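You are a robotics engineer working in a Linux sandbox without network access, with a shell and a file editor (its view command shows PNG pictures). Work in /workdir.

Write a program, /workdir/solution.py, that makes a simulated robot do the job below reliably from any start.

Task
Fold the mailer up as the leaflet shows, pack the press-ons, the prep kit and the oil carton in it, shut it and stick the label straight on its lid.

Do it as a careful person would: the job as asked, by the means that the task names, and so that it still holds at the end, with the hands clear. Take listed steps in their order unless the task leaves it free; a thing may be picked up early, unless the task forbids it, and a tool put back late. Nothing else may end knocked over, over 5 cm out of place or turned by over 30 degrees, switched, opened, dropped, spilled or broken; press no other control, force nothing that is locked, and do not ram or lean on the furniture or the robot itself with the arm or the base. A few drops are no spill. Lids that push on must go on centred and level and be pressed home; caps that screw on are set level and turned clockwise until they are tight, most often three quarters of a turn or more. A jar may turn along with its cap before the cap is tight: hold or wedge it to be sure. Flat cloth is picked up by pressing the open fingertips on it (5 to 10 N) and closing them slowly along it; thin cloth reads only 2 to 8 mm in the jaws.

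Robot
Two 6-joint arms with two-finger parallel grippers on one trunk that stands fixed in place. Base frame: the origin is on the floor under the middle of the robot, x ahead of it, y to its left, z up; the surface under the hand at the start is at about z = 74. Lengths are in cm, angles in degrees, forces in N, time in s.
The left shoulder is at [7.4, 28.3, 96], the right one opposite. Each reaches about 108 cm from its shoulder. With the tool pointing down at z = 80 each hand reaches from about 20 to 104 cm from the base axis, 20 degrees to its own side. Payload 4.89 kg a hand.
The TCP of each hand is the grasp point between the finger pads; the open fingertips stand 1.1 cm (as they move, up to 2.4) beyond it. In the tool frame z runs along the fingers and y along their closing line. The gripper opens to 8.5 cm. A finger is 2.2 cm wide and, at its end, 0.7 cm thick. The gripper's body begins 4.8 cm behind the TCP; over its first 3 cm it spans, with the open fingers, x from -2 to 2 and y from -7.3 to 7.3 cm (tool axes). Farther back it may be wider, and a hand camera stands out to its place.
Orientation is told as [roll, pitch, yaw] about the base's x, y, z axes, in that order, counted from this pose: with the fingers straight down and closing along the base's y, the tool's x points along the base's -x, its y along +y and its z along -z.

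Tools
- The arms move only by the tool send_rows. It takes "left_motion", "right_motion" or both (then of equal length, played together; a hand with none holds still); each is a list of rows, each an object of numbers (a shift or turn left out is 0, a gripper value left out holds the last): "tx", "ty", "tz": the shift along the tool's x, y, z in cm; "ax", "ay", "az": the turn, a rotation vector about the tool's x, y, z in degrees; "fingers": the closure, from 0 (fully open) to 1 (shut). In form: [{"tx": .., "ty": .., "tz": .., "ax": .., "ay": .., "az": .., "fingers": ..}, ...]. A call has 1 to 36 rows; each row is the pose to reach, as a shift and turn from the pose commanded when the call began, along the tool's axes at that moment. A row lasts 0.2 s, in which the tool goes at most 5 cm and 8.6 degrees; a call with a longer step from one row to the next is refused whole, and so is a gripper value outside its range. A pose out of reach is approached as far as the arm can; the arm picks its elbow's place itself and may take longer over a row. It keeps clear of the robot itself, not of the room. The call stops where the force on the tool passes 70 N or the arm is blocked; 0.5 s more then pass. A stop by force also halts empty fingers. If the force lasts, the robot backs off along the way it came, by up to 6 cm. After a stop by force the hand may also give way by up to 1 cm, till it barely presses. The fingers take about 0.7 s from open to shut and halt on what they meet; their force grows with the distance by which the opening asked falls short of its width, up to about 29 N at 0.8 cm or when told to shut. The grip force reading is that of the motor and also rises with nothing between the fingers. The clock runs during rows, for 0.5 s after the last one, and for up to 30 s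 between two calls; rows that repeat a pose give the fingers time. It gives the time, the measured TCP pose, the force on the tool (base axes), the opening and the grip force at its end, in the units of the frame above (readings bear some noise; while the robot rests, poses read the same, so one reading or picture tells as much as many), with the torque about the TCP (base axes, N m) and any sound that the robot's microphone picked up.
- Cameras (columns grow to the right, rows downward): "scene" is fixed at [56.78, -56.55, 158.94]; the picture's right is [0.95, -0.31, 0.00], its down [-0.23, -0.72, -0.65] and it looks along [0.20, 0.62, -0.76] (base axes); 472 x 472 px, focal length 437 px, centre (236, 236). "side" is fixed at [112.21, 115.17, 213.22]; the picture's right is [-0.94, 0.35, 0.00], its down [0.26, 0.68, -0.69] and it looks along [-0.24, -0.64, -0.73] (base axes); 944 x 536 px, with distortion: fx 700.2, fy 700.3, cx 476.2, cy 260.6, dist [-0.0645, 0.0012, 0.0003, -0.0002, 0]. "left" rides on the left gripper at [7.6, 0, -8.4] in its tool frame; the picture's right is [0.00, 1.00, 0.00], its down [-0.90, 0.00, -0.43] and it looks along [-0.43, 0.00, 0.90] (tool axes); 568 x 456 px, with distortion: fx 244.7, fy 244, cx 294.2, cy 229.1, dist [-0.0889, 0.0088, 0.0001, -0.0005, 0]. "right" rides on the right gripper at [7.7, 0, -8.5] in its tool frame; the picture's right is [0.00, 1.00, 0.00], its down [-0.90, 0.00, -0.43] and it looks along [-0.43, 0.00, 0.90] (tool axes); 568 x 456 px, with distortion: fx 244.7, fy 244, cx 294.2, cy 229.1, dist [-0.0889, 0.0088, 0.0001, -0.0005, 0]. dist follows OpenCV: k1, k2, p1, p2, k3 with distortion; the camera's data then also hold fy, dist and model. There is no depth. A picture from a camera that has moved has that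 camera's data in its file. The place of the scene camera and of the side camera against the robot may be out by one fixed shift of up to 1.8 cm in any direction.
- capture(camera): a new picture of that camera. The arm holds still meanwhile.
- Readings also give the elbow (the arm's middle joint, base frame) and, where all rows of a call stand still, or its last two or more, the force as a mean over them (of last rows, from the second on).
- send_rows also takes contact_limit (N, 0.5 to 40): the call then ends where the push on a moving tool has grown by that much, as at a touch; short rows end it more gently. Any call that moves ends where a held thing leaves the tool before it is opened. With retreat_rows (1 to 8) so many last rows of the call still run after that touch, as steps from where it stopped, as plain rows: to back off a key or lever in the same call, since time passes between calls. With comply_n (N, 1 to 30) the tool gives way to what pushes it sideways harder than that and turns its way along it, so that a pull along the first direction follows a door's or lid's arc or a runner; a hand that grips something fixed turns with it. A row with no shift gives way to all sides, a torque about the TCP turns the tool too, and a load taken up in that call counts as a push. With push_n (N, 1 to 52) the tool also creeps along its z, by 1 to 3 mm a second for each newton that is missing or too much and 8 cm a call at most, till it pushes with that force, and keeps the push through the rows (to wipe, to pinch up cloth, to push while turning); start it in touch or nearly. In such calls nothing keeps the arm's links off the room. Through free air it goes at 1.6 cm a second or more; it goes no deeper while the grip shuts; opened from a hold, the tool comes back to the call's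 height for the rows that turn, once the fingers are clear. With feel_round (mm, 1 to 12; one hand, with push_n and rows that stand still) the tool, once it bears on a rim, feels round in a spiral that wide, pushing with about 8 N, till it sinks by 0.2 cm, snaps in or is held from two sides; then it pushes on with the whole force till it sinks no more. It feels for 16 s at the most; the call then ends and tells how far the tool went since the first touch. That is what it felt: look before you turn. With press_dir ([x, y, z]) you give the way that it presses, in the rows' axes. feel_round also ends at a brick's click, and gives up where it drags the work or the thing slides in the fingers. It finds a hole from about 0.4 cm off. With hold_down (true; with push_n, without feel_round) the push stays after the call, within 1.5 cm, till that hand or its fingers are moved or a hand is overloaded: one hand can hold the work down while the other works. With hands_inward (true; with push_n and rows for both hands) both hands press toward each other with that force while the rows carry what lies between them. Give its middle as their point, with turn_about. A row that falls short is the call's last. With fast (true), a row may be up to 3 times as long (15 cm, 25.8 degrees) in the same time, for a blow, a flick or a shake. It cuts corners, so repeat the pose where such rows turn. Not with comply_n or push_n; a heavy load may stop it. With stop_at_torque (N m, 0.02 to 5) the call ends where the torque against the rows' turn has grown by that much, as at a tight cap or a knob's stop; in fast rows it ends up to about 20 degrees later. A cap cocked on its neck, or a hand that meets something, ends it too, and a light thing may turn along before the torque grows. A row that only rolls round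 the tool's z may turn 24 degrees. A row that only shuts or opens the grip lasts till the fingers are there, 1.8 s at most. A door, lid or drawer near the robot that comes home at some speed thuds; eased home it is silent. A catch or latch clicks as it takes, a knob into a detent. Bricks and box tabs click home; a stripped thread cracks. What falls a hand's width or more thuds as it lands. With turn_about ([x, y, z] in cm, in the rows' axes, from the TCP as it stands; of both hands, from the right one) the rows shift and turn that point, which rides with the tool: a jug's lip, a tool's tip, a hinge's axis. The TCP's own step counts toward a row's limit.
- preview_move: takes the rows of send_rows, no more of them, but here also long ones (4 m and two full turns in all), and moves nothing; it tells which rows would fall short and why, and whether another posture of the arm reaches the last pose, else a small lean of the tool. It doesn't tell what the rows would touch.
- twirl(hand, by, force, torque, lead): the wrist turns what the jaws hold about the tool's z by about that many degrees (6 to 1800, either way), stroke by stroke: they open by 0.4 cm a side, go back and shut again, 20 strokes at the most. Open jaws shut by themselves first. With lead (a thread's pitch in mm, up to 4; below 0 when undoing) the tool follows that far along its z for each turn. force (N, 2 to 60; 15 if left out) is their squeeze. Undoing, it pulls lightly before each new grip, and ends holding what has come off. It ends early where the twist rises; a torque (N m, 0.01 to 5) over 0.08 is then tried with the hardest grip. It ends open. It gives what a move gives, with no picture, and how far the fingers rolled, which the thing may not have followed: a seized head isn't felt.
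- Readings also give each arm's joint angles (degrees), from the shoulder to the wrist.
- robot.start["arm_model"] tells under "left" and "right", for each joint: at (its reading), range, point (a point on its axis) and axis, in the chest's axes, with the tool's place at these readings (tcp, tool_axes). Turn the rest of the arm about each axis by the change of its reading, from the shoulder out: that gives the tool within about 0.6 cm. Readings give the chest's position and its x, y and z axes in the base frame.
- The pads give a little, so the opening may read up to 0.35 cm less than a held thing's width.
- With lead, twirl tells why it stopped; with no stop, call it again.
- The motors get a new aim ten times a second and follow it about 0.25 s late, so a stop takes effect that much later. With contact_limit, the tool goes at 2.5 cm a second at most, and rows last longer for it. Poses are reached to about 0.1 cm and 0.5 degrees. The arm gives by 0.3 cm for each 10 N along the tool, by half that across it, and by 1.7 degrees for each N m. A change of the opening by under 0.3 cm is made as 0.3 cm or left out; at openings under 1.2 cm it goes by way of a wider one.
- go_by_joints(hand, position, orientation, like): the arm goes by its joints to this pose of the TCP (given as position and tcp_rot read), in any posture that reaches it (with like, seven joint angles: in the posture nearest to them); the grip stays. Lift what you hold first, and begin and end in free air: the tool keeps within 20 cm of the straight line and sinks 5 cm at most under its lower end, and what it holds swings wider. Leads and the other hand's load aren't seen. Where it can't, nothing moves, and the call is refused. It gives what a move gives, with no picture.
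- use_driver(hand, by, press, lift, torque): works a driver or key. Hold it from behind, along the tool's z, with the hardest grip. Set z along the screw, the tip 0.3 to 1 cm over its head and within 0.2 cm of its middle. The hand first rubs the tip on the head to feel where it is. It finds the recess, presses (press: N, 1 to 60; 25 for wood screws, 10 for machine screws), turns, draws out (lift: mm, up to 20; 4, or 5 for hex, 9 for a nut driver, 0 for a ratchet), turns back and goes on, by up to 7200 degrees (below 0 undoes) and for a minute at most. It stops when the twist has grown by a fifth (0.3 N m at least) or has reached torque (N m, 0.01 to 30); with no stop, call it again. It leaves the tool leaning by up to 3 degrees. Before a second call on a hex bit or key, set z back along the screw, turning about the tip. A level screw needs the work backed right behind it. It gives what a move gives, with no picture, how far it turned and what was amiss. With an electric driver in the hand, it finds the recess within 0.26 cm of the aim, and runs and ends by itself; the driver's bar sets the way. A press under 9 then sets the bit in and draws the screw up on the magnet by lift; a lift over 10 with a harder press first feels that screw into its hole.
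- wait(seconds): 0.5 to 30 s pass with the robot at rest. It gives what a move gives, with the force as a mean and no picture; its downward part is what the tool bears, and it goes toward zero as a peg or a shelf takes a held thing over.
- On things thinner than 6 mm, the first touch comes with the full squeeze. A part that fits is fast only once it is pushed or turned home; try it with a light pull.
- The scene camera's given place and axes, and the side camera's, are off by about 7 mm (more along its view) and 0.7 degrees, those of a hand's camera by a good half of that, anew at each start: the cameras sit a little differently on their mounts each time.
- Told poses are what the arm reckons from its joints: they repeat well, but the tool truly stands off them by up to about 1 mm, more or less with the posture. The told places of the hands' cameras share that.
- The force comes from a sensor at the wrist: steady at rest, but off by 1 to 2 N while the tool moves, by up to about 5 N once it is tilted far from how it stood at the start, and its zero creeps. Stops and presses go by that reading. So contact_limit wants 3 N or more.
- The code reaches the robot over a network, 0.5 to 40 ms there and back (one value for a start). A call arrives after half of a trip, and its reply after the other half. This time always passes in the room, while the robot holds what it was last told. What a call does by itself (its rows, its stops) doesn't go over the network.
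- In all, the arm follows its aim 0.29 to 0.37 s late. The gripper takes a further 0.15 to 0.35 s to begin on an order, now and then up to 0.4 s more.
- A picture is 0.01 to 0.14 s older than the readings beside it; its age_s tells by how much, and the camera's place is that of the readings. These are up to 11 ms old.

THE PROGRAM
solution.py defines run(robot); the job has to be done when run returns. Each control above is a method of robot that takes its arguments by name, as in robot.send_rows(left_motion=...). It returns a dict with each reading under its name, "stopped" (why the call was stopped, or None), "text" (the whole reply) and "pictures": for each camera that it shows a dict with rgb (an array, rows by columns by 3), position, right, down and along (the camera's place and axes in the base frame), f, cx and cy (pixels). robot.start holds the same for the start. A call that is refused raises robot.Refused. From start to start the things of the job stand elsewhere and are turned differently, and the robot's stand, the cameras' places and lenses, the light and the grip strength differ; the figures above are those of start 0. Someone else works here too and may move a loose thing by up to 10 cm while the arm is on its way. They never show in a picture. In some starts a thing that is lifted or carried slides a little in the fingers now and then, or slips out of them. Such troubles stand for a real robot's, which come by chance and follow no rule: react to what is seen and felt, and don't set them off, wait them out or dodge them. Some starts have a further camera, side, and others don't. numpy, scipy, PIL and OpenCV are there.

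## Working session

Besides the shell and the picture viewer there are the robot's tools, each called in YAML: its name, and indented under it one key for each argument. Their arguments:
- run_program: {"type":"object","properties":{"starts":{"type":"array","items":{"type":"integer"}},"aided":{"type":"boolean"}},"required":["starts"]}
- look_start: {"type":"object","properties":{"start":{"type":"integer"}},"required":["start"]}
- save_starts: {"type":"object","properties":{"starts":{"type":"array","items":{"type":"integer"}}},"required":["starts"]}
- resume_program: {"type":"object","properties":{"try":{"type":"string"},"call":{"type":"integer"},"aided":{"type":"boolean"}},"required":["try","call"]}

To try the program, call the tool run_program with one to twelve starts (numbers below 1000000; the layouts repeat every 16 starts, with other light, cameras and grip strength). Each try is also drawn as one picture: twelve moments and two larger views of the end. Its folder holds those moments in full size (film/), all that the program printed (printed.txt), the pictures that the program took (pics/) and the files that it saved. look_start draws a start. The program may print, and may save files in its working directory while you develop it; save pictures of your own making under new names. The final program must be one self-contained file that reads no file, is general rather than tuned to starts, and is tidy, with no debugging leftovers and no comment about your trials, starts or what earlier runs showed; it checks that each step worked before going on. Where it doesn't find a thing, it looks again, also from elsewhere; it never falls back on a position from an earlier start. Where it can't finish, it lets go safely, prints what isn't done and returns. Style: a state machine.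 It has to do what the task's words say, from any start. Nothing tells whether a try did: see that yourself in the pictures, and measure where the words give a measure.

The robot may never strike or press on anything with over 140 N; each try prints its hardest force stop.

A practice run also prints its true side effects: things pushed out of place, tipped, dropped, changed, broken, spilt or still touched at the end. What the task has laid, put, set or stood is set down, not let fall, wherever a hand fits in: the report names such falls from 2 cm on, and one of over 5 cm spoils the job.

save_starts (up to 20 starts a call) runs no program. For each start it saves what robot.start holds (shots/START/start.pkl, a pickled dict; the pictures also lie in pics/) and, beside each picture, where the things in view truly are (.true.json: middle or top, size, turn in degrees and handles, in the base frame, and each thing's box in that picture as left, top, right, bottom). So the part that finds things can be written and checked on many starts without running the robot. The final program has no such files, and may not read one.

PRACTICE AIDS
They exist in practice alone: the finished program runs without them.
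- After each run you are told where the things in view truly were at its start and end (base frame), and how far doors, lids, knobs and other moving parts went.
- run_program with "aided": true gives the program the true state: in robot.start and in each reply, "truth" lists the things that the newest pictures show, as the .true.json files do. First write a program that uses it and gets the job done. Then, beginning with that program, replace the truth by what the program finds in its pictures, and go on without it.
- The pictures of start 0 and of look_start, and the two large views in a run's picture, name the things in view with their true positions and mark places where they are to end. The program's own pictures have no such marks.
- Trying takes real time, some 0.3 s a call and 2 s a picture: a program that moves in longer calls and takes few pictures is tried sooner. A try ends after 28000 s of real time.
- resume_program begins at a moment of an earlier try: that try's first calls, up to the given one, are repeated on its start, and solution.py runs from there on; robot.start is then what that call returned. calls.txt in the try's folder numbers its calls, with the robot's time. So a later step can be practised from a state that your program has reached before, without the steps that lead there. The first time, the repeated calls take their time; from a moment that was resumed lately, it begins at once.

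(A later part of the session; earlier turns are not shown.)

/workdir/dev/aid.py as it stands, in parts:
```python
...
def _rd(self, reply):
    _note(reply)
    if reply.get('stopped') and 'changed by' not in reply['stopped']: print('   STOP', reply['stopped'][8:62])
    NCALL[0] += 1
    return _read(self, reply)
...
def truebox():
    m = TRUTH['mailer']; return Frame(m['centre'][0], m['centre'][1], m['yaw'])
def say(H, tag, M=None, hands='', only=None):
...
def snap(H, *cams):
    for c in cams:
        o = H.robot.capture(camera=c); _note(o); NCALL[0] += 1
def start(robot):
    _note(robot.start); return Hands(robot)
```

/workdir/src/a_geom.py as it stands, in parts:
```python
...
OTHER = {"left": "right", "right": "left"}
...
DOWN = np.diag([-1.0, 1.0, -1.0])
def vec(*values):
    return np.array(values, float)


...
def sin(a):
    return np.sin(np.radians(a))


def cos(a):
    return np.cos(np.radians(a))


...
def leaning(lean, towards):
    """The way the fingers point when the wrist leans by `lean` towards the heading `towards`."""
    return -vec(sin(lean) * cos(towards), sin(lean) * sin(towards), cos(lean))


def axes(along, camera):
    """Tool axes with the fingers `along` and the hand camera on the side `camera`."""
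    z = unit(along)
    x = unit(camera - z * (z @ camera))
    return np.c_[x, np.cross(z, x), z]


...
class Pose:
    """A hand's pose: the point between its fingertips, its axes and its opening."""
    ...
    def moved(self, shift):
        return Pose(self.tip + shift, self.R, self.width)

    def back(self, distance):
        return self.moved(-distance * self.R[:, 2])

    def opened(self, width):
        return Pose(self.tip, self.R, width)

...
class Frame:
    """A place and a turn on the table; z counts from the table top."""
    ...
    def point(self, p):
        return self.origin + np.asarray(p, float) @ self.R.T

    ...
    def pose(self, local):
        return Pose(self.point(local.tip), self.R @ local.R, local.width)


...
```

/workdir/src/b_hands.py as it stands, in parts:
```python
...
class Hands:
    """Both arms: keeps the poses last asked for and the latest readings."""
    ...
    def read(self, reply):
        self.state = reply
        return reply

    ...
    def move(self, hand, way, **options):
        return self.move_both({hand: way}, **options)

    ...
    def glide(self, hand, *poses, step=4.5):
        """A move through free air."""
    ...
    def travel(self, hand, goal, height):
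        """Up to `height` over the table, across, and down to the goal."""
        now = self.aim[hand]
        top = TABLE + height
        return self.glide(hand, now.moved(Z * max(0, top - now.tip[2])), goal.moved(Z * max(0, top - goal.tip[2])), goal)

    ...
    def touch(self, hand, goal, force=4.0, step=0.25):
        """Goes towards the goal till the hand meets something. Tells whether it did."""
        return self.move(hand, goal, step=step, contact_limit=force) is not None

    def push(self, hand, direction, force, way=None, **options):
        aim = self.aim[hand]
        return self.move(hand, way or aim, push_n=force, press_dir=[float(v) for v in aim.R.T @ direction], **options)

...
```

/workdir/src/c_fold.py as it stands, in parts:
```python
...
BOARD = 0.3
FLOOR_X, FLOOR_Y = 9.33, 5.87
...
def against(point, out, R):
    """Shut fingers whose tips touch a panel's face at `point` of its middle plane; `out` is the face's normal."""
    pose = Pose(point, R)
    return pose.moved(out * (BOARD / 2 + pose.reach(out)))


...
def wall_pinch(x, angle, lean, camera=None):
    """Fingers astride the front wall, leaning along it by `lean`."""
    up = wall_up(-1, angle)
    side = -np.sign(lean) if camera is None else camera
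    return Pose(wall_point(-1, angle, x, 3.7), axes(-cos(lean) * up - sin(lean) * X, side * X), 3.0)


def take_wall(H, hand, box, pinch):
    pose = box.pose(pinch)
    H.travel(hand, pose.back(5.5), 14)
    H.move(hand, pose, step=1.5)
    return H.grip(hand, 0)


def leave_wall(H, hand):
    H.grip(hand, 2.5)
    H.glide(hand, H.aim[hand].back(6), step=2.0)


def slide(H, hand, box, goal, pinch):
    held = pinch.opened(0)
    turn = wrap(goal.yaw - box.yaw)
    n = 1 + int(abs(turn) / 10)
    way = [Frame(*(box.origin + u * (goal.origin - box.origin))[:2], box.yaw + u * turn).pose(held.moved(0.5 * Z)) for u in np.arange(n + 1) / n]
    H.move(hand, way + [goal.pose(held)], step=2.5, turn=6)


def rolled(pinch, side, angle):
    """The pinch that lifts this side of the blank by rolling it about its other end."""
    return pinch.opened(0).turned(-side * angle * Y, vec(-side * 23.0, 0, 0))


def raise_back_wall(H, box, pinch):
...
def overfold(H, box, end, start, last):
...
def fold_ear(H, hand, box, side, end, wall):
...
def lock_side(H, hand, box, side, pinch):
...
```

```bash
cd /workdir && cat src/b_hands.py && cat src/c_fold.py && cat dev/aid.py dev/mk.sh && ls runs
```

```text
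# ---------------------------------------------------------------- moving the hands

class Failure(Exception):
    """A step could not be done."""


class Hands:
    """Both arms: keeps the poses last asked for and the latest readings."""

    def __init__(self, robot):
        self.robot, self.state = robot, robot.start
        self.aim = {hand: self.pose(hand) for hand in SIDE}

    def read(self, reply):
        self.state = reply
        return reply

    def width(self, hand):
        return float(np.clip(self.state[hand + "_width"], 0, OPEN))

    def force(self, hand):
        return np.array(self.state[hand + "_ft_force"], float)

    def pose(self, hand):
        R = Rotation.from_euler("xyz", self.state[hand + "_tcp_rot"], degrees=True).as_matrix() @ DOWN
        width = self.width(hand)
        return Pose(np.array(self.state[hand + "_position"]) + R[:, 2] * tip_length(width), R, width)

    def settle(self, hand):
        """Takes the measured pose as the one asked for."""
        now, width = self.pose(hand), self.aim[hand].width
        self.aim[hand] = Pose(now.tcp + now.R[:, 2] * tip_length(width), now.R, width)

    def move(self, hand, way, **options):
        return self.move_both({hand: way}, **options)

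    def move_both(self, ways, step=3.0, turn=7.8, stay=0, carrying=False, **options):
        """Goes through the poses, at most `step` cm and `turn` degrees a row. Tells why it stopped, or None."""
        ways = {hand: [way] if isinstance(way, Pose) else list(way) for hand, way in ways.items()}
        rows = {hand: [] for hand in ways}
        last = {hand: self.aim[hand] for hand in ways}
        for i in range(max(map(len, ways.values()))):
            goal = {hand: way[min(i, len(way) - 1)] for hand, way in ways.items()}
            n = max(1, *(int(np.ceil(max(np.linalg.norm(goal[h].tcp - last[h].tcp) / step,
                                         np.linalg.norm(rotvec(last[h].R.T @ goal[h].R)) / turn) - 1e-6))
                         for h in ways))
            for hand in ways:
                rows[hand] += [blend(last[hand], goal[hand], j / n) for j in range(1, n + 1)]
            last = goal
        for hand in ways:
            rows[hand] += rows[hand][-1:] * stay
        done, total = 0, max(map(len, rows.values()))
        while done < total:
            part = {hand: rows[hand][done:done + 36] for hand in ways}
            motions = {hand + "_motion": [self._row(hand, p) for p in part[hand]] for hand in ways}
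            stopped = self.read(self.robot.send_rows(**motions, **options))["stopped"]
            row = re.search(r"in row (\d+)", stopped or "")
            count = int(row.group(1)) if row else min(36, total - done)
            for hand in ways:
                self.aim[hand] = part[hand][min(count, len(part[hand])) - 1]
                if stopped or "push_n" in options:
                    self.settle(hand)
            if stopped and (carrying or "left the tool" not in stopped):
                return stopped
            done += count
            if stopped and done < total:
                rest = {hand: rows[hand][done:] for hand in ways}
                return self.move_both(rest, step, turn, **options)
        return None

    def _row(self, hand, pose):
        start = self.aim[hand]
        values = [*start.R.T @ (pose.tcp - start.tcp), *rotvec(start.R.T @ pose.R), np.clip(1 - pose.width / OPEN, 0, 1)]
        return dict(zip(("tx", "ty", "tz", "ax", "ay", "az", "fingers"), map(float, values)))

    def glide(self, hand, *poses, step=4.5):
        """A move through free air."""
        way, last = [], self.aim[hand]
        for pose in poses:
            way += sweep(hand, last, pose)
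            last = pose
        stopped = self.move(hand, way, step=step)
        self.settle(hand)
        return stopped

    def travel(self, hand, goal, height):
        """Up to `height` over the table, across, and down to the goal."""
        now = self.aim[hand]
        top = TABLE + height
        return self.glide(hand, now.moved(Z * max(0, top - now.tip[2])), goal.moved(Z * max(0, top - goal.tip[2])), goal)

    def grip(self, hand, width):
        """Opens or shuts the fingers, keeping their tips at the same depth."""
        goal = self.aim[hand].opened(width)
        n = 1 + int(abs(width - self.aim[hand].width) / 1.5)
        self.move(hand, [blend(self.aim[hand], goal, j / n) for j in range(1, n + 1)], stay=3)
        return self.width(hand)

    def touch(self, hand, goal, force=4.0, step=0.25):
        """Goes towards the goal till the hand meets something. Tells whether it did."""
        return self.move(hand, goal, step=step, contact_limit=force) is not None

    def push(self, hand, direction, force, way=None, **options):
        aim = self.aim[hand]
        return self.move(hand, way or aim, push_n=force, press_dir=[float(v) for v in aim.R.T @ direction], **options)

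    def hold_down(self, hand, force):
        self.push(hand, -Z, force, stay=4, hold_down=True)

    def wait(self, seconds):
        self.read(self.robot.wait(seconds=seconds))

    def picture(self, camera):
        return self.robot.capture(camera=camera)["pictures"][camera]


# ---------------------------------------------------------------- the mailer's measures

BOARD = 0.3
FLOOR_X, FLOOR_Y = 9.33, 5.87
WALL = 6.5
EAR_X = 9.0


def wall_up(end, angle):
    """The way up along the front (end -1) or back (end 1) wall that is folded by this angle."""
    return vec(0, end * cos(angle), sin(angle))


def wall_out(end, angle):
    return vec(0, end * sin(angle), -cos(angle))


def wall_point(end, angle, x, up):
    return vec(x, end * FLOOR_Y, BOARD / 2) + up * wall_up(end, angle)


def against(point, out, R):
    """Shut fingers whose tips touch a panel's face at `point` of its middle plane; `out` is the face's normal."""
    pose = Pose(point, R)
    return pose.moved(out * (BOARD / 2 + pose.reach(out)))


def pin(H, hand, pose, force):
    """Comes down on the card with the fingertips and keeps pressing it on the table."""
    rest = pose.moved(Z * (TABLE + BOARD + pose.reach(Z) - pose.tip[2]))
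    H.travel(hand, rest.moved(1.0 * Z), 14)
    H.touch(hand, rest.moved(-0.8 * Z))
    H.hold_down(hand, force)


def unpin(H, hand):
    H.glide(hand, H.aim[hand].moved(3.0 * Z), step=1.5)


def raise_front_wall(H, box, holder, hold, lifter, R, x):
    pin(H, holder, box.pose(hold), 38)
    say(H, 'pin', box, 'lr', 'fw')
    edge = FLOOR_Y + WALL + 1.1
    H.travel(lifter, box.pose(Pose([x, -edge - 1.0, 0.8], R)), 14)
    H.touch(lifter, box.pose(Pose([x, -edge - 1.0, -0.3], R)), 3.0, 0.1)
    level = box.local(H.pose(lifter).tip)[2]
    print('level', level)
    H.move(lifter, [box.pose(Pose([x, -edge - 1.0, level + 0.06], R)), box.pose(Pose([x, -edge + 0.05, level + 0.06], R))], step=0.25)
    before = 0
    say(H, 'edge', box, 'lr', 'fw')
    for angle in (0, 10, 20, 30, 40, 50, 60):
        shift = box.R @ (WALL * (wall_up(-1, angle) - wall_up(-1, before)))
        H.push(lifter, -box.R @ wall_up(-1, before), 16, H.aim[lifter].moved(shift), step=0.2, stay=0 if angle else 3)
        before = angle
        say(H, angle, box, 'lr', 'fw')
    # the wall's edge now slides up the fingers while they push it over
    way = [against(wall_point(-1, 90, x, 4.6), wall_out(-1, 90), R)]
    way += [against(wall_point(-1, a, x, 4.2), wall_out(-1, a), R).moved(-1.0 * sin(a - 90) * wall_up(-1, a)) for a in range(100, 131, 10)]
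    way = [box.pose(p) for p in way]
    H.move(lifter, way, step=0.6, stay=25)
    say(H, 'over', box, lifter[0], 'fw lfe rfe')
    H.glide(lifter, way[1], box.pose(Pose([x, -11, 5.5], R)), step=1.5)
    unpin(H, holder)


def wall_pinch(x, angle, lean, camera=None):
    """Fingers astride the front wall, leaning along it by `lean`."""
    up = wall_up(-1, angle)
    side = -np.sign(lean) if camera is None else camera
    return Pose(wall_point(-1, angle, x, 3.7), axes(-cos(lean) * up - sin(lean) * X, side * X), 3.0)


def take_wall(H, hand, box, pinch):
    pose = box.pose(pinch)
    H.travel(hand, pose.back(5.5), 14)
    H.move(hand, pose, step=1.5)
    return H.grip(hand, 0)


def leave_wall(H, hand):
    H.grip(hand, 2.5)
    H.glide(hand, H.aim[hand].back(6), step=2.0)


def slide(H, hand, box, goal, pinch):
    held = pinch.opened(0)
    turn = wrap(goal.yaw - box.yaw)
    n = 1 + int(abs(turn) / 10)
    way = [Frame(*(box.origin + u * (goal.origin - box.origin))[:2], box.yaw + u * turn).pose(held.moved(0.5 * Z)) for u in np.arange(n + 1) / n]
    H.move(hand, way + [goal.pose(held)], step=2.5, turn=6)


def rolled(pinch, side, angle):
    """The pinch that lifts this side of the blank by rolling it about its other end."""
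    return pinch.opened(0).turned(-side * angle * Y, vec(-side * 23.0, 0, 0))


def raise_back_wall(H, box, pinch):
    R = axes(leaning(55, 180), -Y)

    def at(angle):
        finger = Pose(wall_point(1, angle, -7.7, 19.6) + 1.25 * wall_out(1, angle), R)
        return box.pose(finger.back(-2.1))

    H.move("right", box.pose(rolled(pinch, -1, 11)), step=1.0)
    say(H, 'rolled', box, 'r')
    under = box.pose(Pose([-5.6, 25.4, 1.4], R))
    H.travel("left", under.moved(-5 * box.R[:, 0]), 14)
    H.move("left", under, step=1.5)
    H.move("right", box.pose(rolled(pinch, -1, 1)), step=1.0)
    say(H, 'under', box, 'l')
    leave_wall(H, "right")
    say(H, 'left it', box, 'l')
    pin(H, "right", box.pose(Pose([-2, 0, 0], axes(leaning(35, 0), -Y))), 25)
    say(H, 'pinned', box, 'lr')
    H.move("left", [at(a) for a in np.linspace(14, 78, 10)], step=1.2, stay=10)
    say(H, 'stage1', box, 'l')
    H.move("left", [at(a) for a in np.linspace(70, 35, 5)], step=2.0)
    say(H, 'back', box, 'l')
    unpin(H, "right")
    H.glide("right", H.aim["right"].back(10))
    pin(H, "right", box.pose(Pose([18.0, -1.0, 0], axes(leaning(45, 0), Z), 5.0)), 30)
    say(H, 'pinned', box, 'lr')
    H.move("left", [at(a) for a in np.linspace(40, 126, 14)], step=1.5, stay=25)
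    say(H, 'stage2', box, 'l')
    H.move("left", [at(a) for a in np.linspace(120, 60, 7)], step=2.0)
    H.glide("left", H.aim["left"].back(12))
    overfold(H, box, 1, 62, 162)
    overfold(H, box, -1, 68, 162)
    unpin(H, "right")
    H.glide("right", H.aim["right"].back(8))


def overfold(H, box, end, start, last):
    def at(angle):
        up, out = wall_up(end, angle), wall_out(end, angle)
        R = axes(X - np.interp(angle, [70, 150], [0.55, 0.1]) * up - np.interp(angle, [70, 150], [0.32, 0.8]) * out, out)
        return box.pose(against(wall_point(end, angle, -6.0, 4.6), out, R))

    first = at(start)
    H.travel("left", first.moved(-11 * box.R[:, 0]), 14)
    H.move("left", first, step=2.0)
    say(H, 'behind', box, 'l')
    for a0, a1 in ((start, last),):
        H.move("left", [at(a) for a in np.linspace(a0, a1, 2 + (a1 - a0) // 10)], step=0.6, turn=6, stay=25 if a1 == last else 0)
        say(H, f'over{a1}', box, 'l')
    H.move("left", [at(a) for a in np.linspace(last, 76, 9)], step=1.5)
    H.glide("left", H.aim["left"].moved(-11 * box.R[:, 0]))
    say(H, 'rest', box, 'l')


def fold_ear(H, hand, box, side, end, wall):
    R = axes(leaning(55, 90 - 90 * side), -Y)
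    hinge = wall_point(end, wall, side * EAR_X, 2.0)

    def at(angle):
        along = side * cos(angle) * X - sin(angle) * wall_out(end, wall)
        out = side * sin(angle) * X + cos(angle) * wall_out(end, wall)
        return box.pose(against(hinge + 3.8 * along, out, R))

    start = at(0).moved(2.2 * end * box.R[:, 1])
    H.travel(hand, start.back(6), 12)
    H.move(hand, start, step=2.0)
    for a0, a1 in ((0, 158),):
        H.move(hand, [at(a) for a in np.linspace(a0, a1, 16)], step=0.8, stay=25 if a1 > 120 else 0)
        say(H, f'ear{a1}', box, hand[0])
    H.move(hand, [at(a) for a in np.linspace(140, 65, 6)], step=1.5)
    H.glide(hand, H.aim[hand].back(8))
    say(H, f'ear done', box, hand[0])


def lock_side(H, hand, box, side, pinch):
    holder, out, y = OTHER[hand], side * X, -0.5

    def tool(lean):
        return axes(leaning(lean, 90 - 90 * side), -Y)

    def rising(angle):
        along, under = cos(angle) * out + sin(angle) * Z, sin(angle) * out - cos(angle) * Z
        return against(vec(side * FLOOR_X, y, BOARD / 2) + 11.8 * along, under, tool(50))

    def rolling(angle, lean, width):
        along, face = cos(angle) * Z - sin(angle) * out, sin(angle) * Z + cos(angle) * out
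        finger = against(vec(side * np.interp(angle, [0, 60], [9.33, 8.8]), y, 6.75) + np.interp(angle, [0, 90], [5.0, 4.2]) * along, face, tool(lean))
        return Pose(finger.tip + (width / 2) * (cos(lean) * out - sin(lean) * Z), finger.R, width)

    def astride(inner, outer, z):
        return Pose([side * (inner + outer) / 2, y, z], tool(0), outer - inner)

    H.move(holder, box.pose(rolled(pinch, side, 5)), step=1.0)
    under = box.pose(Pose([side * 21.0, y, 1.0], tool(50)))
    H.travel(hand, under.moved(4 * box.R @ out), 12)
    H.move(hand, under, step=1.5)
    H.move(holder, box.pose(pinch.opened(0)), step=1.0)
    say(H, 'under', box, hand[0])
    for a in ((15, 30, 45, 60), (70, 80), (90,)):
        H.move(hand, [box.pose(rising(a)) for a in a], step=1.2)
        say(H, f'rise{a[-1]}', box, hand[0])
    for way in ([rolling(15, 42, 0), rolling(30, 34, 1.5)], [rolling(45, 25, 3), rolling(60, 16, 4.5)], [rolling(75, 8, 5.5), rolling(90, 0, 5.5)],
                [astride(5.0, 10.3, 5.6), astride(5.4, 9.8, 4.6)], [astride(5.9, 9.6, 3.7), astride(6.6, 9.55, 3.2)], [astride(7.6, 9.5, 3.1)], [astride(9.0, 9.0, 3.1)]):
        H.move(hand, [box.pose(p) for p in way], step=0.6, turn=4, stay=2)
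        say(H, f'roll', box, hand[0])
        t = H.state['text']
        if 'click' in t or 'sound' in t or 'micro' in t: print(t[-200:])
    H.grip(hand, 3.0)
    say(H, f'open', box, hand[0])
    H.glide(hand, H.aim[hand].back(8))


TRUTH = {}
def _note(o):
    t = o.get('truth')
    if t:
        t = t['things'] if isinstance(t, dict) else t
        for x in TRUTH.values(): x['fresh'] = False
        for x in t: TRUTH[x['name']] = dict(x, fresh=True)
_read = Hands.read
def _rd(self, reply):
    _note(reply)
    if reply.get('stopped') and 'changed by' not in reply['stopped']: print('   STOP', reply['stopped'][8:62])
    NCALL[0] += 1
    return _read(self, reply)
Hands.read = _rd
NCALL = [0]
def short(n):
    n = n.split()[1:]
    return n[0] if len(n) == 1 else ''.join(w[0] for w in n)
def ang(n): return next(x['now'] for x in TRUTH.values() if 'now' in x and short(x['name']) == n)
def truebox():
    m = TRUTH['mailer']; return Frame(m['centre'][0], m['centre'][1], m['yaw'])
def say(H, tag, M=None, hands='', only=None):
    out = f"[{tag}] c{NCALL[0]} t={H.state['clock']:.0f} "
    for h in [h for h in SIDE if h[0] in hands]:
        tip, F = H.pose(h).tip, H.force(h)
        if M: tip, F = M.local(tip), F @ M.R
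        out += f"{h[0].upper()}{np.round(tip, 2).tolist()} F{np.round(F, 1).tolist()} w{H.width(h):.2f} ".replace(', ', ',')
    m = TRUTH['mailer']
    a = [f"{short(x['name'])}={x['now']:.0f}" for x in TRUTH.values() if 'now' in x and x['fresh'] and (short(x['name']) in only.split() if only else abs(x['now']) > 1.5)]
    print(out + f"| {m['centre']} {m['yaw']:.0f} t{m['tilt']} | " + ' '.join(sorted(a)))
def snap(H, *cams):
    for c in cams:
        o = H.robot.capture(camera=c); _note(o); NCALL[0] += 1
def start(robot):
    _note(robot.start); return Hands(robot)
#!/bin/bash
# usage: mk.sh files... < script ; builds a dev solution.py
cd /workdir; cat src/a_geom.py src/b_hands.py "$@" dev/aid.py - > solution.py; python3 -m py_compile solution.py
002_start0
003_start6
004_start6
005_start6
006_start6
007_start6
008_start6
009_start6
010_start6
011_start6
012_start6
013_start6
014_start6
015_start6
016_start6
017_start6
018_start6
019_start6
020_start6
```

```bash
cd /workdir && ls runs/020_start6 runs/020_start6/film runs/020_start6/pics; cat runs/020_start6/printed.txt | cut -c1-220; cat runs/019_start6/printed.txt | cut -c1-200; tail -30 solution.py
```

```text
runs/020_start6:
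calls.txt
film
film.png
pics
printed.txt
solution.py

runs/020_start6/film:
00_40s.png
01_51s.png
02_67s.png
03_83s.png
04_105s.png
05_121s.png
06_147s.png
07_167s.png
08_204s.png
09_227s.png
10_268s.png
11_295s.png

runs/020_start6/pics:
146_right.json
146_right.png
[0] c0 t=282 R[8.65,-0.59,3.01] F[-0.9,-0.4,-1.0] w1.85 | [60.4, -5.6, 74.2] -93 t0 | fw=89 lbe=87 lfe=91 rbe=89 rfe=90 riw=90 row=89 rwt=77
[a] c1 t=285 R[8.82,-0.58,2.97] F[-3.4,-0.5,1.4] w1.48 | [60.4, -5.6, 74.1] -93 t0 | fw=89 lbe=87 lfe=91 rbe=90 rfe=90 riw=98 row=89 rwt=74
[b] c2 t=287 R[8.99,-0.54,2.98] F[-0.5,-3.5,8.5] w0.93 | [60.4, -5.6, 74.1] -93 t0 | fw=89 lbe=87 lfe=91 rbe=90 rfe=90 riw=111 row=90 rwt=69
[2.2] c3 t=289 R[8.99,-0.53,2.97] F[0.5,-6.2,18.2] w0.93 | [60.4, -5.6, 74.1] -93 t0 | fw=89 lbe=87 lfe=91 rbe=90 rfe=90 riw=111 row=90 rwt=69
[1.8] c4 t=290 R[8.98,-0.46,2.73] F[1.7,-3.6,20.3] w0.93 | [60.4, -5.6, 74.1] -93 t0 | fw=89 lbe=87 lfe=91 rbe=90 rfe=90 riw=109 row=90 rwt=71
[1.4] c5 t=292 R[8.96,-0.42,2.33] F[-0.8,-2.7,21.3] w0.93 | [60.4, -5.6, 74.1] -93 t0 | fw=89 lbe=87 lfe=91 rbe=90 rfe=90 riw=107 row=90 rwt=73
[open] c6 t=294 R[9.02,-0.59,2.36] F[-0.2,-0.0,-0.6] w2.95 | [60.3, -5.6, 74.2] -93 t0 | fw=89 lbe=87 lfe=91 rbe=90 rfe=90 riw=107 row=90 rwt=72
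[up] c7 t=295 R[8.98,-0.58,10.45] F[0.3,-0.2,-0.8] w2.95 | [60.3, -5.6, 74.2] -93 t0 | fw=89 lbe=87 lfe=91 rbe=90 rfe=90 riw=107 row=90 rwt=72
[rolled] c6 t=56 R[3.62,-6.75,7.6] F[-1.3,-1.5,1.1] w0.28 | [59.9, -5.4, 78.1] -90 t12 | fw=74 row=2
[under] c9 t=63 L[-5.63,25.43,1.36] F[-2.8,-1.8,-1.5] w0.00 | [60.0, -5.1, 75.0] -91 t5 | bw=2 fw=82
[left it] c11 t=67 L[-5.61,25.42,1.36] F[-2.2,-1.4,-1.3] w0.00 | [60.1, -5.4, 74.7] -91 t5 | bw=2 fw=74
[pinned] c14 t=75 L[-5.63,25.39,1.38] F[-2.9,-0.5,-1.5] w0.00 R[-1.94,0.04,0.41] F[-0.8,-6.5,25.8] w0.00 | [60.0, -5.5, 74.1] -92 t0 | bw=7 fw=73 lid=5
[stage1] c16 t=84 L[-6.04,11.16,17.8] F[-2.5,0.0,-1.0] w0.00 | [60.1, -5.5, 74.1] -92 t0 | bw=72 fw=73 lid=10
[back] c17 t=87 L[-6.0,22.57,9.16] F[-2.3,-1.0,-0.9] w0.00 | [60.1, -5.5, 74.1] -92 t0 | bw=35 fw=73
[pinned] c22 t=97 L[-6.06,22.59,9.13] F[-2.1,-1.1,-0.9] w0.00 R[18.02,-0.89,0.97] F[-5.1,-4.2,31.4] w5.15 | [59.9, -5.6, 74.2] -92 t0 | bw=34
[stage2] c24 t=109 L[-6.04,-4.65,15.44] F[-2.3,-0.3,-0.4] w0.00 | [59.9, -5.6, 74.2] -92 t0 | lid=7
[behind] c28 t=123 L[-5.93,9.13,3.68] F[-2.4,-1.6,-1.4] w0.00 | [59.9, -5.6, 74.2] -92 t0 | bw=68
[over162] c30 t=134 L[-6.01,2.09,3.3] F[-1.5,3.6,15.7] w0.00 | [59.8, -5.6, 74.1] -92 t0 | bw=152 lbe=-41 rbe=-42
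[rest] c32 t=140 L[-16.97,8.2,4.39] F[-1.9,-2.0,-0.2] w0.00 | [59.8, -5.6, 74.2] -92 t0 | lbe=-15 rbe=-20
[behind] c34 t=149 L[-6.03,-8.72,4.0] F[-2.5,-0.8,-1.6] w0.00 | [59.8, -5.6, 74.2] -92 t0 | fw=73 rbe=-20
[over162] c36 t=160 L[-5.91,-1.72,3.15] F[0.3,-2.2,13.3] w0.00 | [60.2, -5.7, 74.1] -93 t0 | fw=152 lbe=-15 lfe=-43 rbe=-20 rfe=-43
[rest] c38 t=165 L[-17.0,-8.12,4.39] F[-2.6,-0.8,-1.6] w0.00 | [60.2, -5.7, 74.2] -93 t0 | lfe=-19 rbe=-20 rfe=-19
   STOP in row 2 (right hand): the held thing left the tool; t
[back] c40 t=168 | [60.2, -5.7, 74.2] -93 t0 | lfe=-19 rbe=-20 rfe=-19
[pinched] c43 t=174 R[4.52,-5.86,3.84] F[-0.4,-1.6,1.6] w0.28 | [60.3, -5.7, 74.2] -93 t0 | bw=87 fw=89 lfe=-19 rbe=-20 rfe=-19
[ear158] c47 t=190 L[-6.07,-3.3,2.19] F[-2.7,-0.5,-0.8] w0.00 | [60.2, -5.7, 74.2] -93 t0 | bw=84 fw=89 lbe=-15 lfe=156 rfe=-19
[ear done] c49 t=192 L[-18.08,-2.93,6.82] F[-1.5,-1.1,-0.7] w0.00 | [60.3, -5.7, 74.2] -93 t0 | bw=83 fw=89 lbe=-15 lfe=91 rfe=-19
[ear158] c53 t=207 L[-5.97,3.34,2.26] F[-2.9,-2.0,-0.7] w0.00 | [60.3, -5.8, 74.2] -94 t0 | bw=82 fw=89 lbe=150 lfe=91 rfe=-19
[ear done] c55 t=210 L[-18.09,2.97,6.86] F[-2.1,-0.9,-1.0] w0.00 | [60.3, -5.7, 74.2] -93 t0 | fw=89 lbe=87 lfe=91 rfe=-19
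[pinched] c61 t=224 L[-4.44,-5.94,3.85] F[-1.1,-0.9,-0.9] w0.28 | [60.3, -5.7, 74.2] -93 t0 | bw=81 fw=89 lbe=87 lfe=91 rfe=-19
[ear158] c65 t=239 R[6.07,-3.17,2.22] F[-0.1,-2.1,1.9] w0.00 | [60.3, -5.7, 74.2] -93 t0 | bw=81 fw=89 lbe=87 lfe=91 rbe=-20 rfe=154
[ear done] c67 t=242 R[18.11,-2.88,6.87] F[-1.4,-3.0,1.6] w0.00 | [60.3, -5.6, 74.1] -93 t0 | bw=81 fw=89 lbe=87 lfe=91 rfe=90
[ear158] c71 t=256 R[6.01,3.27,2.14] F[0.1,-3.6,2.2] w0.00 | [60.4, -5.5, 74.2] -93 t0 | bw=80 fw=89 lbe=87 lfe=91 rbe=147 rfe=90
[ear done] c73 t=260 R[18.09,2.92,6.84] F[-0.9,-2.8,1.9] w0.00 | [60.3, -5.6, 74.1] -93 t0 | fw=89 lbe=87 lfe=91 rbe=86
[under] c77 t=266 R[21.0,-0.51,0.96] F[-0.0,-3.0,1.1] w0.00 | [60.3, -5.6, 74.2] -93 t0 | bw=80 fw=89 lbe=87 lfe=91 rfe=90 riw=5 row=10 rwt=5
[rise60] c78 t=268 R[15.97,-0.55,9.88] F[0.6,-2.4,0.9] w0.00 | [60.4, -5.6, 74.2] -93 t0 | fw=89 lbe=87 lfe=91 rbe=86 rfe=90 riw=6 row=54 rwt=7
[rise80] c79 t=270 R[12.1,-0.54,11.58] F[0.1,-2.7,2.6] w0.00 | [60.4, -5.6, 74.1] -93 t0 | fw=89 lbe=87 lfe=91 rbe=86 rfe=90 riw=5 row=73 rwt=6
[rise90] c80 t=271 R[9.95,-0.5,11.9] F[-0.0,-3.6,2.3] w0.00 | [60.4, -5.6, 74.2] -93 t0 | fw=89 lbe=87 lfe=91 rbe=88 rfe=90 riw=5 row=83 rwt=6
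[roll] c81 t=273 R[7.78,-0.47,10.66] F[1.0,-1.7,3.1] w1.52 | [60.4, -5.5, 74.1] -93 t0 | fw=89 lbe=87 lfe=91 rbe=90 rfe=90 riw=13 row=90 rwt=16
[roll] c82 t=276 R[7.24,-0.42,8.65] F[0.1,-1.4,2.8] w4.55 | [60.4, -5.5, 74.1] -93 t0 | fw=89 lbe=87 lfe=91 rbe=92 rfe=90 riw=14 row=90 rwt=47
[roll] c83 t=277 R[7.34,-0.49,6.9] F[0.3,0.1,2.1] w5.47 | [60.4, -5.5, 74.1] -93 t0 | fw=89 lbe=87 lfe=91 rbe=93 rfe=90 riw=18 row=89 rwt=74
[roll] c84 t=280 R[7.62,-0.46,4.63] F[-0.4,0.2,1.9] w4.47 | [60.4, -5.6, 74.1] -93 t0 | fw=89 lbe=87 lfe=91 rbe=89 rfe=90 riw=48 row=88 rwt=78
[roll] c85 t=281 R[8.06,-0.52,3.2] F[-1.1,-0.7,1.6] w2.92 | [60.4, -5.6, 74.1] -93 t0 | fw=89 lbe=87 lfe=91 rbe=89 rfe=90 riw=75 row=88 rwt=76
[roll] c86 t=282 R[8.53,-0.49,3.0] F[-0.9,-0.4,-1.0] w1.85 | [60.4, -5.6, 74.2] -93 t0 | fw=89 lbe=87 lfe=91 rbe=89 rfe=90 riw=90 row=89 rwt=77
[roll] c87 t=285 R[8.98,-0.55,3.03] F[-3.4,-0.3,-0.6] w0.93 | [60.3, -5.7, 74.2] -93 t0 | fw=89 lbe=87 lfe=91 rbe=90 rfe=90 riw=111 row=90 rwt=69
[open] c88 t=287 R[9.02,-0.5,3.07] F[-1.7,-0.4,-0.7] w3.00 | [60.3, -5.6, 74.2] -93 t0 | fw=89 lbe=87 lfe=91 rbe=89 rfe=90 riw=97 row=89 rwt=68
    out = f"[{tag}] c{NCALL[0]} t={H.state['clock']:.0f} "
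    for h in [h for h in SIDE if h[0] in hands]:
        tip, F = H.pose(h).tip, H.force(h)
        if M: tip, F = M.local(tip), F @ M.R
        out += f"{h[0].upper()}{np.round(tip, 2).tolist()} F{np.round(F, 1).tolist()} w{H.width(h):.2f} ".replace(', ', ',')
    m = TRUTH['mailer']
    a = [f"{short(x['name'])}={x['now']:.0f}" for x in TRUTH.values() if 'now' in x and x['fresh'] and (short(x['name']) in only.split() if only else abs(x['now']) > 1.5)]
    print(out + f"| {m['centre']} {m['yaw']:.0f} t{m['tilt']} | " + ' '.join(sorted(a)))
def snap(H, *cams):
    for c in cams:
        o = H.robot.capture(camera=c); _note(o); NCALL[0] += 1
def start(robot):
    _note(robot.start); return Hands(robot)
def run(robot):
    H = start(robot); box = truebox(); hand = 'right'
    p = H.aim[hand]
    c = box.local(p.tip)
    def at(x, z, w): return Pose(box.point([x, c[1], z]), p.R, w)
    def sy(t):
        say(H, t, box, 'r'); x = H.state['text']
        for k in ('click', 'sound', 'heard', 'thud'):
            if k in x: print('   ', x[max(0, x.index(k) - 50):x.index(k) + 60]); break
    sy('0')
    H.move(hand, at(8.9, 2.8, 1.3), step=0.2, stay=3); sy('a')
    H.move(hand, at(9.0, 2.6, 0), step=0.1, stay=3); sy('b')
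    for z in (2.2, 1.8, 1.4):
        H.move(hand, at(9.0, z, 0), step=0.1, stay=1); sy(z)
    H.move(hand, at(9.0, 2.4, 3), step=0.3, stay=3); sy('open')
    H.glide(hand, H.aim[hand].back(8)); sy('up')
    snap(H, 'right')
```

View /workdir/start0/pics/000_scene.png

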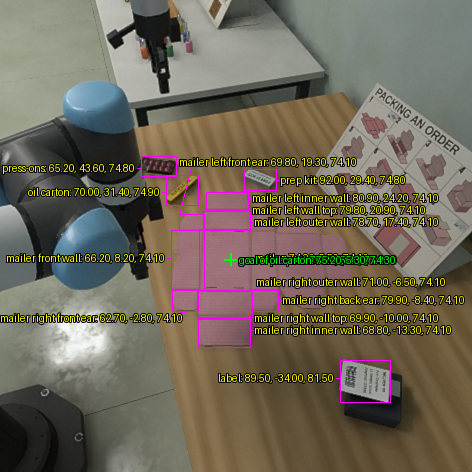

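View /workdir/runs/020_start6/pics/146_right.png

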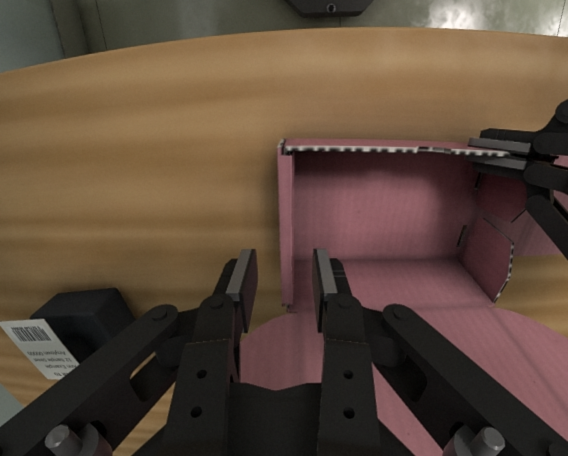

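```bash
cd /workdir && cat runs/019_start6/solution.py | tail -32; tail -12 runs/020_start6/calls.txt | cut -c1-260
```

```text
    out = f"[{tag}] c{NCALL[0]} t={H.state['clock']:.0f} "
    for h in [h for h in SIDE if h[0] in hands]:
        tip, F = H.pose(h).tip, H.force(h)
        if M: tip, F = M.local(tip), F @ M.R
        out += f"{h[0].upper()}{np.round(tip, 2).tolist()} F{np.round(F, 1).tolist()} w{H.width(h):.2f} ".replace(', ', ',')
    m = TRUTH['mailer']
    a = [f"{short(x['name'])}={x['now']:.0f}" for x in TRUTH.values() if 'now' in x and x['fresh'] and (short(x['name']) in only.split() if only else abs(x['now']) > 1.5)]
    print(out + f"| {m['centre']} {m['yaw']:.0f} t{m['tilt']} | " + ' '.join(sorted(a)))
def snap(H, *cams):
    for c in cams:
        o = H.robot.capture(camera=c); _note(o); NCALL[0] += 1
def start(robot):
    _note(robot.start); return Hands(robot)
def run(robot):
    H = start(robot); box = truebox()
    H.travel('left', Pose([55, 35, 100], DOWN), 20)
    goal = Frame(60, -5, -90)
    pinch = wall_pinch(2.5, 78, 20, -1)
    take_wall(H, 'right', box, pinch)
    slide(H, 'right', box, goal, pinch)
    raise_back_wall(H, goal, pinch)
    say(H, 'back')
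    for hand, side in (('left', -1), ('right', 1)):
        box = truebox()
        pinch = wall_pinch(-4.5 * side, 89, -35 * side)
        take_wall(H, OTHER[hand], box, pinch); say(H, 'pinched', box, OTHER[hand][0])
        fold_ear(H, hand, box, side, -1, 89)
        fold_ear(H, hand, box, side, 1, 88)
        if side == 1: break
        leave_wall(H, OTHER[hand])
        H.glide(OTHER[hand], H.aim[OTHER[hand]].back(5))
    lock_side(H, hand, box, side, pinch)
100 277.4 s send_rows
101 279.5 s send_rows
102 281.2 s send_rows
103 282.4 s send_rows
104 284.8 s send_rows
105 287.1 s send_rows
106 288.8 s send_rows
107 290.5 s send_rows
108 292.1 s send_rows
109 294.2 s send_rows
110 295.3 s send_rows
111 295.3 s capture
```

```bash
cd /workdir && cat >> dev/aid.py <<'E'
_keys = set()
def _rd2(self, reply):
    t = reply.get('text', '')
    m = re.search(r"[^.\n]*(click|thud|crack|microphone|sound)[^.\n]*", t)
    if m: print('   SOUND', m.group(0)[-90:])
    return _rd(self, reply)
Hands.read = _rd2
E
dev/mk.sh src/c_fold.py <<'E'
def run(robot):
    H = start(robot); box = truebox(); hand = 'right'
    p = H.aim[hand]
    print([k for k in robot.start])
    def at(x, y, z, w=0): return Pose(box.point([x, y, z]), p.R, w)
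    H.move(hand, at(8.8, 0, 8.5), stay=3); say(H, 'over', box, 'r')
    H.touch(hand, at(8.8, 0, 6.0), 3, 0.1); say(H, 'touch', box, 'r')
    for f in (6, 12, 20, 30):
        H.push(hand, -Z, f, stay=4); say(H, f, box, 'r')
    print(H.state['text'][-400:])
    H.glide(hand, H.aim[hand].back(4)); say(H, 'up', box, 'r')
    snap(H, 'right')
E
```

```text
(no output)
```

resume_program:
  try: "020_start6"
  call: 110
  aided: true

```text
start 6: the program ran to its end; ended at 308 s after 8 calls; force stops 0; side effects: order box front is still touched; picture: runs/021_start6/film.png
truly, at the start (base frame, cm): mailer middle [60.0, -4.8, 74.1], turned -90.0 degrees; press-ons middle [89.5, 20.9, 74.8], turned -73.0 degrees; mailer inside top [60.4, -4.8, 74.3], turned -90.0 degrees; prep kit middle [70.0, 26.8, 74.8], turned -135.0 degrees; oil carton middle [57.3, 30.6, 74.9], turned 19.0 degrees; label middle [70.9, -39.2, 81.5], turned -85.0 degrees; mailer right back ear middle [69.1, -16.4, 74.1], turned to 0.0 degrees (shut 90.0, open 0.0); label feeder middle [73.7, -39.0, 77.7], turned -85.0 degrees; mailer right inner wall middle [60.0, -24.5, 74.1], turned to 0.0 degrees (shut 90.0, open 0.0); mailer right wall top middle [60.0, -21.0, 74.1], turned to 0.0 degrees (shut 90.0, open 0.0); mailer right outer wall middle [60.0, -17.4, 74.1], turned to -0.0 degrees (shut 90.0, open 0.0); mailer right lid wing middle [78.2, -15.4, 74.1], turned to 0.0 degrees (shut 90.0, open 0.0); mailer left inner wall middle [60.0, 14.9, 74.1], turned to 0.0 degrees (shut 90.0, open 0.0); mailer back wall middle [69.2, -4.8, 74.1], turned to -0.0 degrees (shut 90.0, open 0.0); mailer right front ear middle [51.0, -16.4, 74.1], turned to -0.0 degrees (shut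 90.0, open 0.0); mailer left wall top middle [60.0, 11.4, 74.1], turned to 0.0 degrees (shut 90.0, open 0.0)
truly, at the end (base frame, cm): mailer middle [60.3, -5.6, 74.2], turned -93.0 degrees; press-ons middle [89.5, 20.9, 74.8], turned -73.0 degrees; mailer inside top [60.7, -5.6, 74.3], turned -93.0 degrees; prep kit middle [70.0, 26.8, 74.8], turned -135.0 degrees; oil carton middle [57.3, 30.6, 74.9], turned 19.0 degrees; label middle [70.9, -39.2, 81.5], turned -85.0 degrees; mailer left front ear middle [57.5, 3.5, 77.3], turned to 91.3 degrees (shut 90.0, open 0.0); mailer right wall top middle [59.9, -14.6, 80.6], turned to 93.1 degrees (shut 90.0, open 0.0); mailer front wall middle [54.4, -5.3, 77.4], turned to 89.0 degrees (shut 90.0, open 0.0); mailer right lid wing middle [66.0, -16.5, 86.4], turned to 0.9 degrees (shut 90.0, open 0.0); mailer right inner wall middle [59.9, -14.2, 77.4], turned to 86.2 degrees (shut 90.0, open 0.0); mailer right outer wall middle [59.8, -14.9, 77.4], turned to 89.6 degrees (shut 90.0, open 0.0); mailer right front ear middle [56.5, -14.4, 77.3], turned to 89.5 degrees (shut 90.0, open 0.0); mailer right back ear middle [63.2, -14.7, 77.4], turned to 89.5 degrees (shut 90.0, open 0.0); mailer left back ear middle [64.2, 3.4, 77.4], turned to 87.1 degrees (shut 90.0, open 0.0); mailer left outer wall middle [61.0, 7.0, 74.2], turned to 0.6 degrees (shut 90.0, open 0.0)
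truly, parts that move: mailer right back ear turns from 90 (shut) to 0 (open) degrees: 0 at the start, 0 to 89.9 on the way, 89.5 at the end; mailer right inner wall turns from 90 (shut) to 0 (open) degrees: 0 at the start, 0 to 111.1 on the way, 86.2 at the end; mailer right wall top turns from 90 (shut) to 0 (open) degrees: 0 at the start, 0 to 94.1 on the way, 93.1 at the end; mailer right outer wall turns from 90 (shut) to 0 (open) degrees: -0 at the start, -0 to 90.3 on the way, 89.6 at the end; mailer right lid wing turns from 90 (shut) to 0 (open) degrees: 0 at the start, 0 to 0.9 on the way, 0.9 at the end; mailer left inner wall turns from 90 (shut) to 0 (open) degrees: 0 at the start, 0 to 0 on the way, 0 at the end; mailer back wall turns from 90 (shut) to 0 (open) degrees: -0 at the start, -0 to -0 on the way, -0 at the end; mailer right front ear turns from 90 (shut) to 0 (open) degrees: -0 at the start, -0 to 89.9 on the way, 89.5 at the end
['stopped', 'text', 'clock', 'left_position', 'left_tcp_rot', 'left_ft_force', 'left_moment', 'left_width', 'left_grasp_force', 'left_joint angles', 'left_elbow', 'right_position', 'right_tcp_rot', 'right_ft_force', 'right_moment', 'right_width', 'right_grasp_force', 'right_joint angles', 'right_elbow', "right joints allow a turn about the tool's z of", 'chest position', 'chest axes', 'truth', 'pictures', 'arm_model']
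[over] c1 t=297 R[8.84,-0.03,8.4] F[-0.4,-0.7,-0.6] w0.00 | [60.3, -5.6, 74.2] -93 t0 | fw=89 lbe=87 lfe=91 rbe=90 rfe=90 riw=107 row=90 rwt=72
[touch] c2 t=301 R[8.76,-0.03,6.94] F[-1.0,-0.5,-0.5] w0.00 | [60.3, -5.6, 74.2] -93 t0 | fw=89 lbe=87 lfe=91 rbe=90 rfe=90 riw=106 row=90 rwt=72
[6] c3 t=302 R[8.75,-0.0,6.88] F[-0.5,-2.4,5.7] w0.00 | [60.3, -5.6, 74.1] -93 t0 | fw=89 lbe=87 lfe=91 rbe=90 rfe=90 riw=104 row=90 rwt=75
   SOUND heard: click, click
[12] c4 t=304 R[8.75,0.0,6.83] F[-1.8,-2.4,10.4] w0.00 | [60.3, -5.6, 74.2] -93 t0 | fw=89 lbe=87 lfe=91 rbe=90 rfe=90 riw=99 row=90 rwt=80
[20] c5 t=306 R[8.7,0.01,6.81] F[-1.6,-4.9,19.1] w0.00 | [60.3, -5.6, 74.2] -93 t0 | fw=89 lbe=87 lfe=91 rbe=90 rfe=90 riw=98 row=90 rwt=81
[30] c6 t=307 R[8.65,0.02,6.67] F[-0.8,-9.0,30.3] w0.00 | [60.4, -5.6, 74.2] -93 t0 | fw=89 lbe=87 lfe=91 rbe=90 rfe=90 riw=86 row=90 rwt=94
, 30.3]
right_mean force: [-7.89, 1.79, 27.63]
right_moment: [-0.12, 0.2, -0.01]
right_width: 0.0
right_grasp_force: 14.0
right_joint angles: [14.5, 28.1, 0.0, 103.9, 132.0, 90.0, 17.4]
right_elbow: [25.2, -36.29, 133.5]
right joints allow a turn about the tool's z of: [150.0, -190.0]
chest position: [-0.04, 0.01, 95.99]
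chest axes: [[1.0, 0.0, 0.0007], [0.0, 1.0, -0.0001], [-0.0007, 0.0001, 1.0]]
[up] c7 t=308 R[8.86,0.02,9.35] F[-0.4,0.3,-0.6] w0.00 | [60.3, -5.6, 74.2] -93 t0 | fw=89 lbe=87 lfe=91 rbe=90 rfe=90 riw=86 row=90 rwt=93
```

```bash
cd /workdir && python3 - <<'E'
s = open('src/c_fold.py').read()
i = s.index('def lock_side')
s = s[:i] + '''def lock_side(H, hand, box, side, pinch, span):
    holder, out, y = OTHER[hand], side * X, -0.5

    def tool(lean):
        return axes(leaning(lean, 90 - 90 * side), -Y)

    def rising(angle):
        along, under = cos(angle) * out + sin(angle) * Z, sin(angle) * out - cos(angle) * Z
        return against(vec(side * FLOOR_X, y, BOARD / 2) + 11.8 * along, under, tool(50))

    def rolling(angle, lean, width):
        along, face = cos(angle) * Z - sin(angle) * out, sin(angle) * Z + cos(angle) * out
        finger = against(vec(side * np.interp(angle, [0, 60], [9.33, 8.8]), y, 6.75) + np.interp(angle, [0, 90], [5.0, 4.2]) * along, face, tool(lean))
        return Pose(finger.tip + (width / 2) * (cos(lean) * out - sin(lean) * Z), finger.R, width)

    def astride(inner, outer, z):
        return Pose([side * (inner + outer) / 2, y, z], tool(0), outer - inner)

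    lift = np.degrees(4.0 / (23 + span))
    H.move(holder, box.pose(rolled(pinch, side, lift, span)), step=1.0)
    under = box.pose(Pose([side * 21.0, y, 1.0], tool(50)))
    H.travel(hand, under.moved(4 * box.R @ out), 12)
    say(H, 'lifted', box, hand[0])
    H.move(hand, under, step=1.5)
    H.move(holder, box.pose(pinch.opened(0)), step=1.0)
    say(H, 'under', box, hand[0])
    H.move(hand, [box.pose(rising(a)) for a in (15, 30, 45, 60, 70, 80, 90)], step=1.2)
    say(H, 'rise', box, hand[0])
    way = [rolling(15, 42, 0), rolling(30, 34, 1.5), rolling(45, 25, 3), rolling(60, 16, 4.5), rolling(75, 8, 5.5), rolling(90, 0, 5.5),
           astride(5.0, 10.3, 5.6), astride(5.4, 9.8, 4.6), astride(5.9, 9.6, 3.7), astride(6.6, 9.55, 3.2), astride(7.6, 9.5, 3.1)]
    H.move(hand, [box.pose(p) for p in way], step=0.6, turn=4, stay=2)
    say(H, 'roll', box, hand[0])
    H.move(hand, box.pose(astride(9.0, 9.0, 3.0)), step=0.15, stay=3)
    H.move(hand, box.pose(astride(9.0, 9.0, 1.4)), step=0.15, stay=1)
    say(H, 'pinch', box, hand[0])
    H.move(hand, box.pose(astride(7.5, 10.5, 2.4)), step=0.3, stay=3)
    H.glide(hand, box.pose(astride(7.5, 10.5, 8.5)), box.pose(astride(8.85, 8.85, 8.0)), step=1.5)
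    say(H, 'open', box, hand[0])
    H.touch(hand, box.pose(astride(8.85, 8.85, 6.0)), 5, 0.15)
    H.push(hand, -Z, 26, stay=8)
    say(H, 'press', box, hand[0])
    H.glide(hand, H.aim[hand].back(6))
    say(H, 'done', box, hand[0])
'''
s = s.replace('''def rolled(pinch, side, angle):''', '''def rolled(pinch, side, angle, span=23.0):''').replace("vec(-side * 23.0, 0, 0)", "vec(-side * span, 0, 0)")
s = s.replace("    overfold(H, box, -1, 68, 162)\n", "")
open('src/c_fold.py', 'w').write(s)
E
dev/mk.sh src/c_fold.py <<'E'
def run(robot):
    H = start(robot); box = truebox()
    H.travel('left', Pose([55, 35, 100], DOWN), 20)
    goal = Frame(60, -5, -90)
    pinch = wall_pinch(2.5, 78, 20, -1)
    take_wall(H, 'right', box, pinch)
    slide(H, 'right', box, goal, pinch)
    raise_back_wall(H, goal, pinch)
    say(H, 'back')
    for hand, side, wall, span in (('left', -1, 74, 23), ('right', 1, 90, 9.5)):
        box = truebox()
        take_wall(H, OTHER[hand], box, wall_pinch(-4.5 * side, wall, -35 * side))
        pinch = wall_pinch(-4.5 * side, 90, -35 * side)
        H.move(OTHER[hand], box.pose(pinch.opened(0)), step=0.5, turn=4)
        say(H, 'pinched', box, OTHER[hand][0])
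        fold_ear(H, hand, box, side, -1, 90)
        fold_ear(H, hand, box, side, 1, 86 if side < 0 else 90)
        lock_side(H, hand, box, side, pinch, span)
        leave_wall(H, OTHER[hand])
        H.glide(OTHER[hand], H.aim[OTHER[hand]].back(5))
    say(H, 'end')
E
```

```text
(no output)
```

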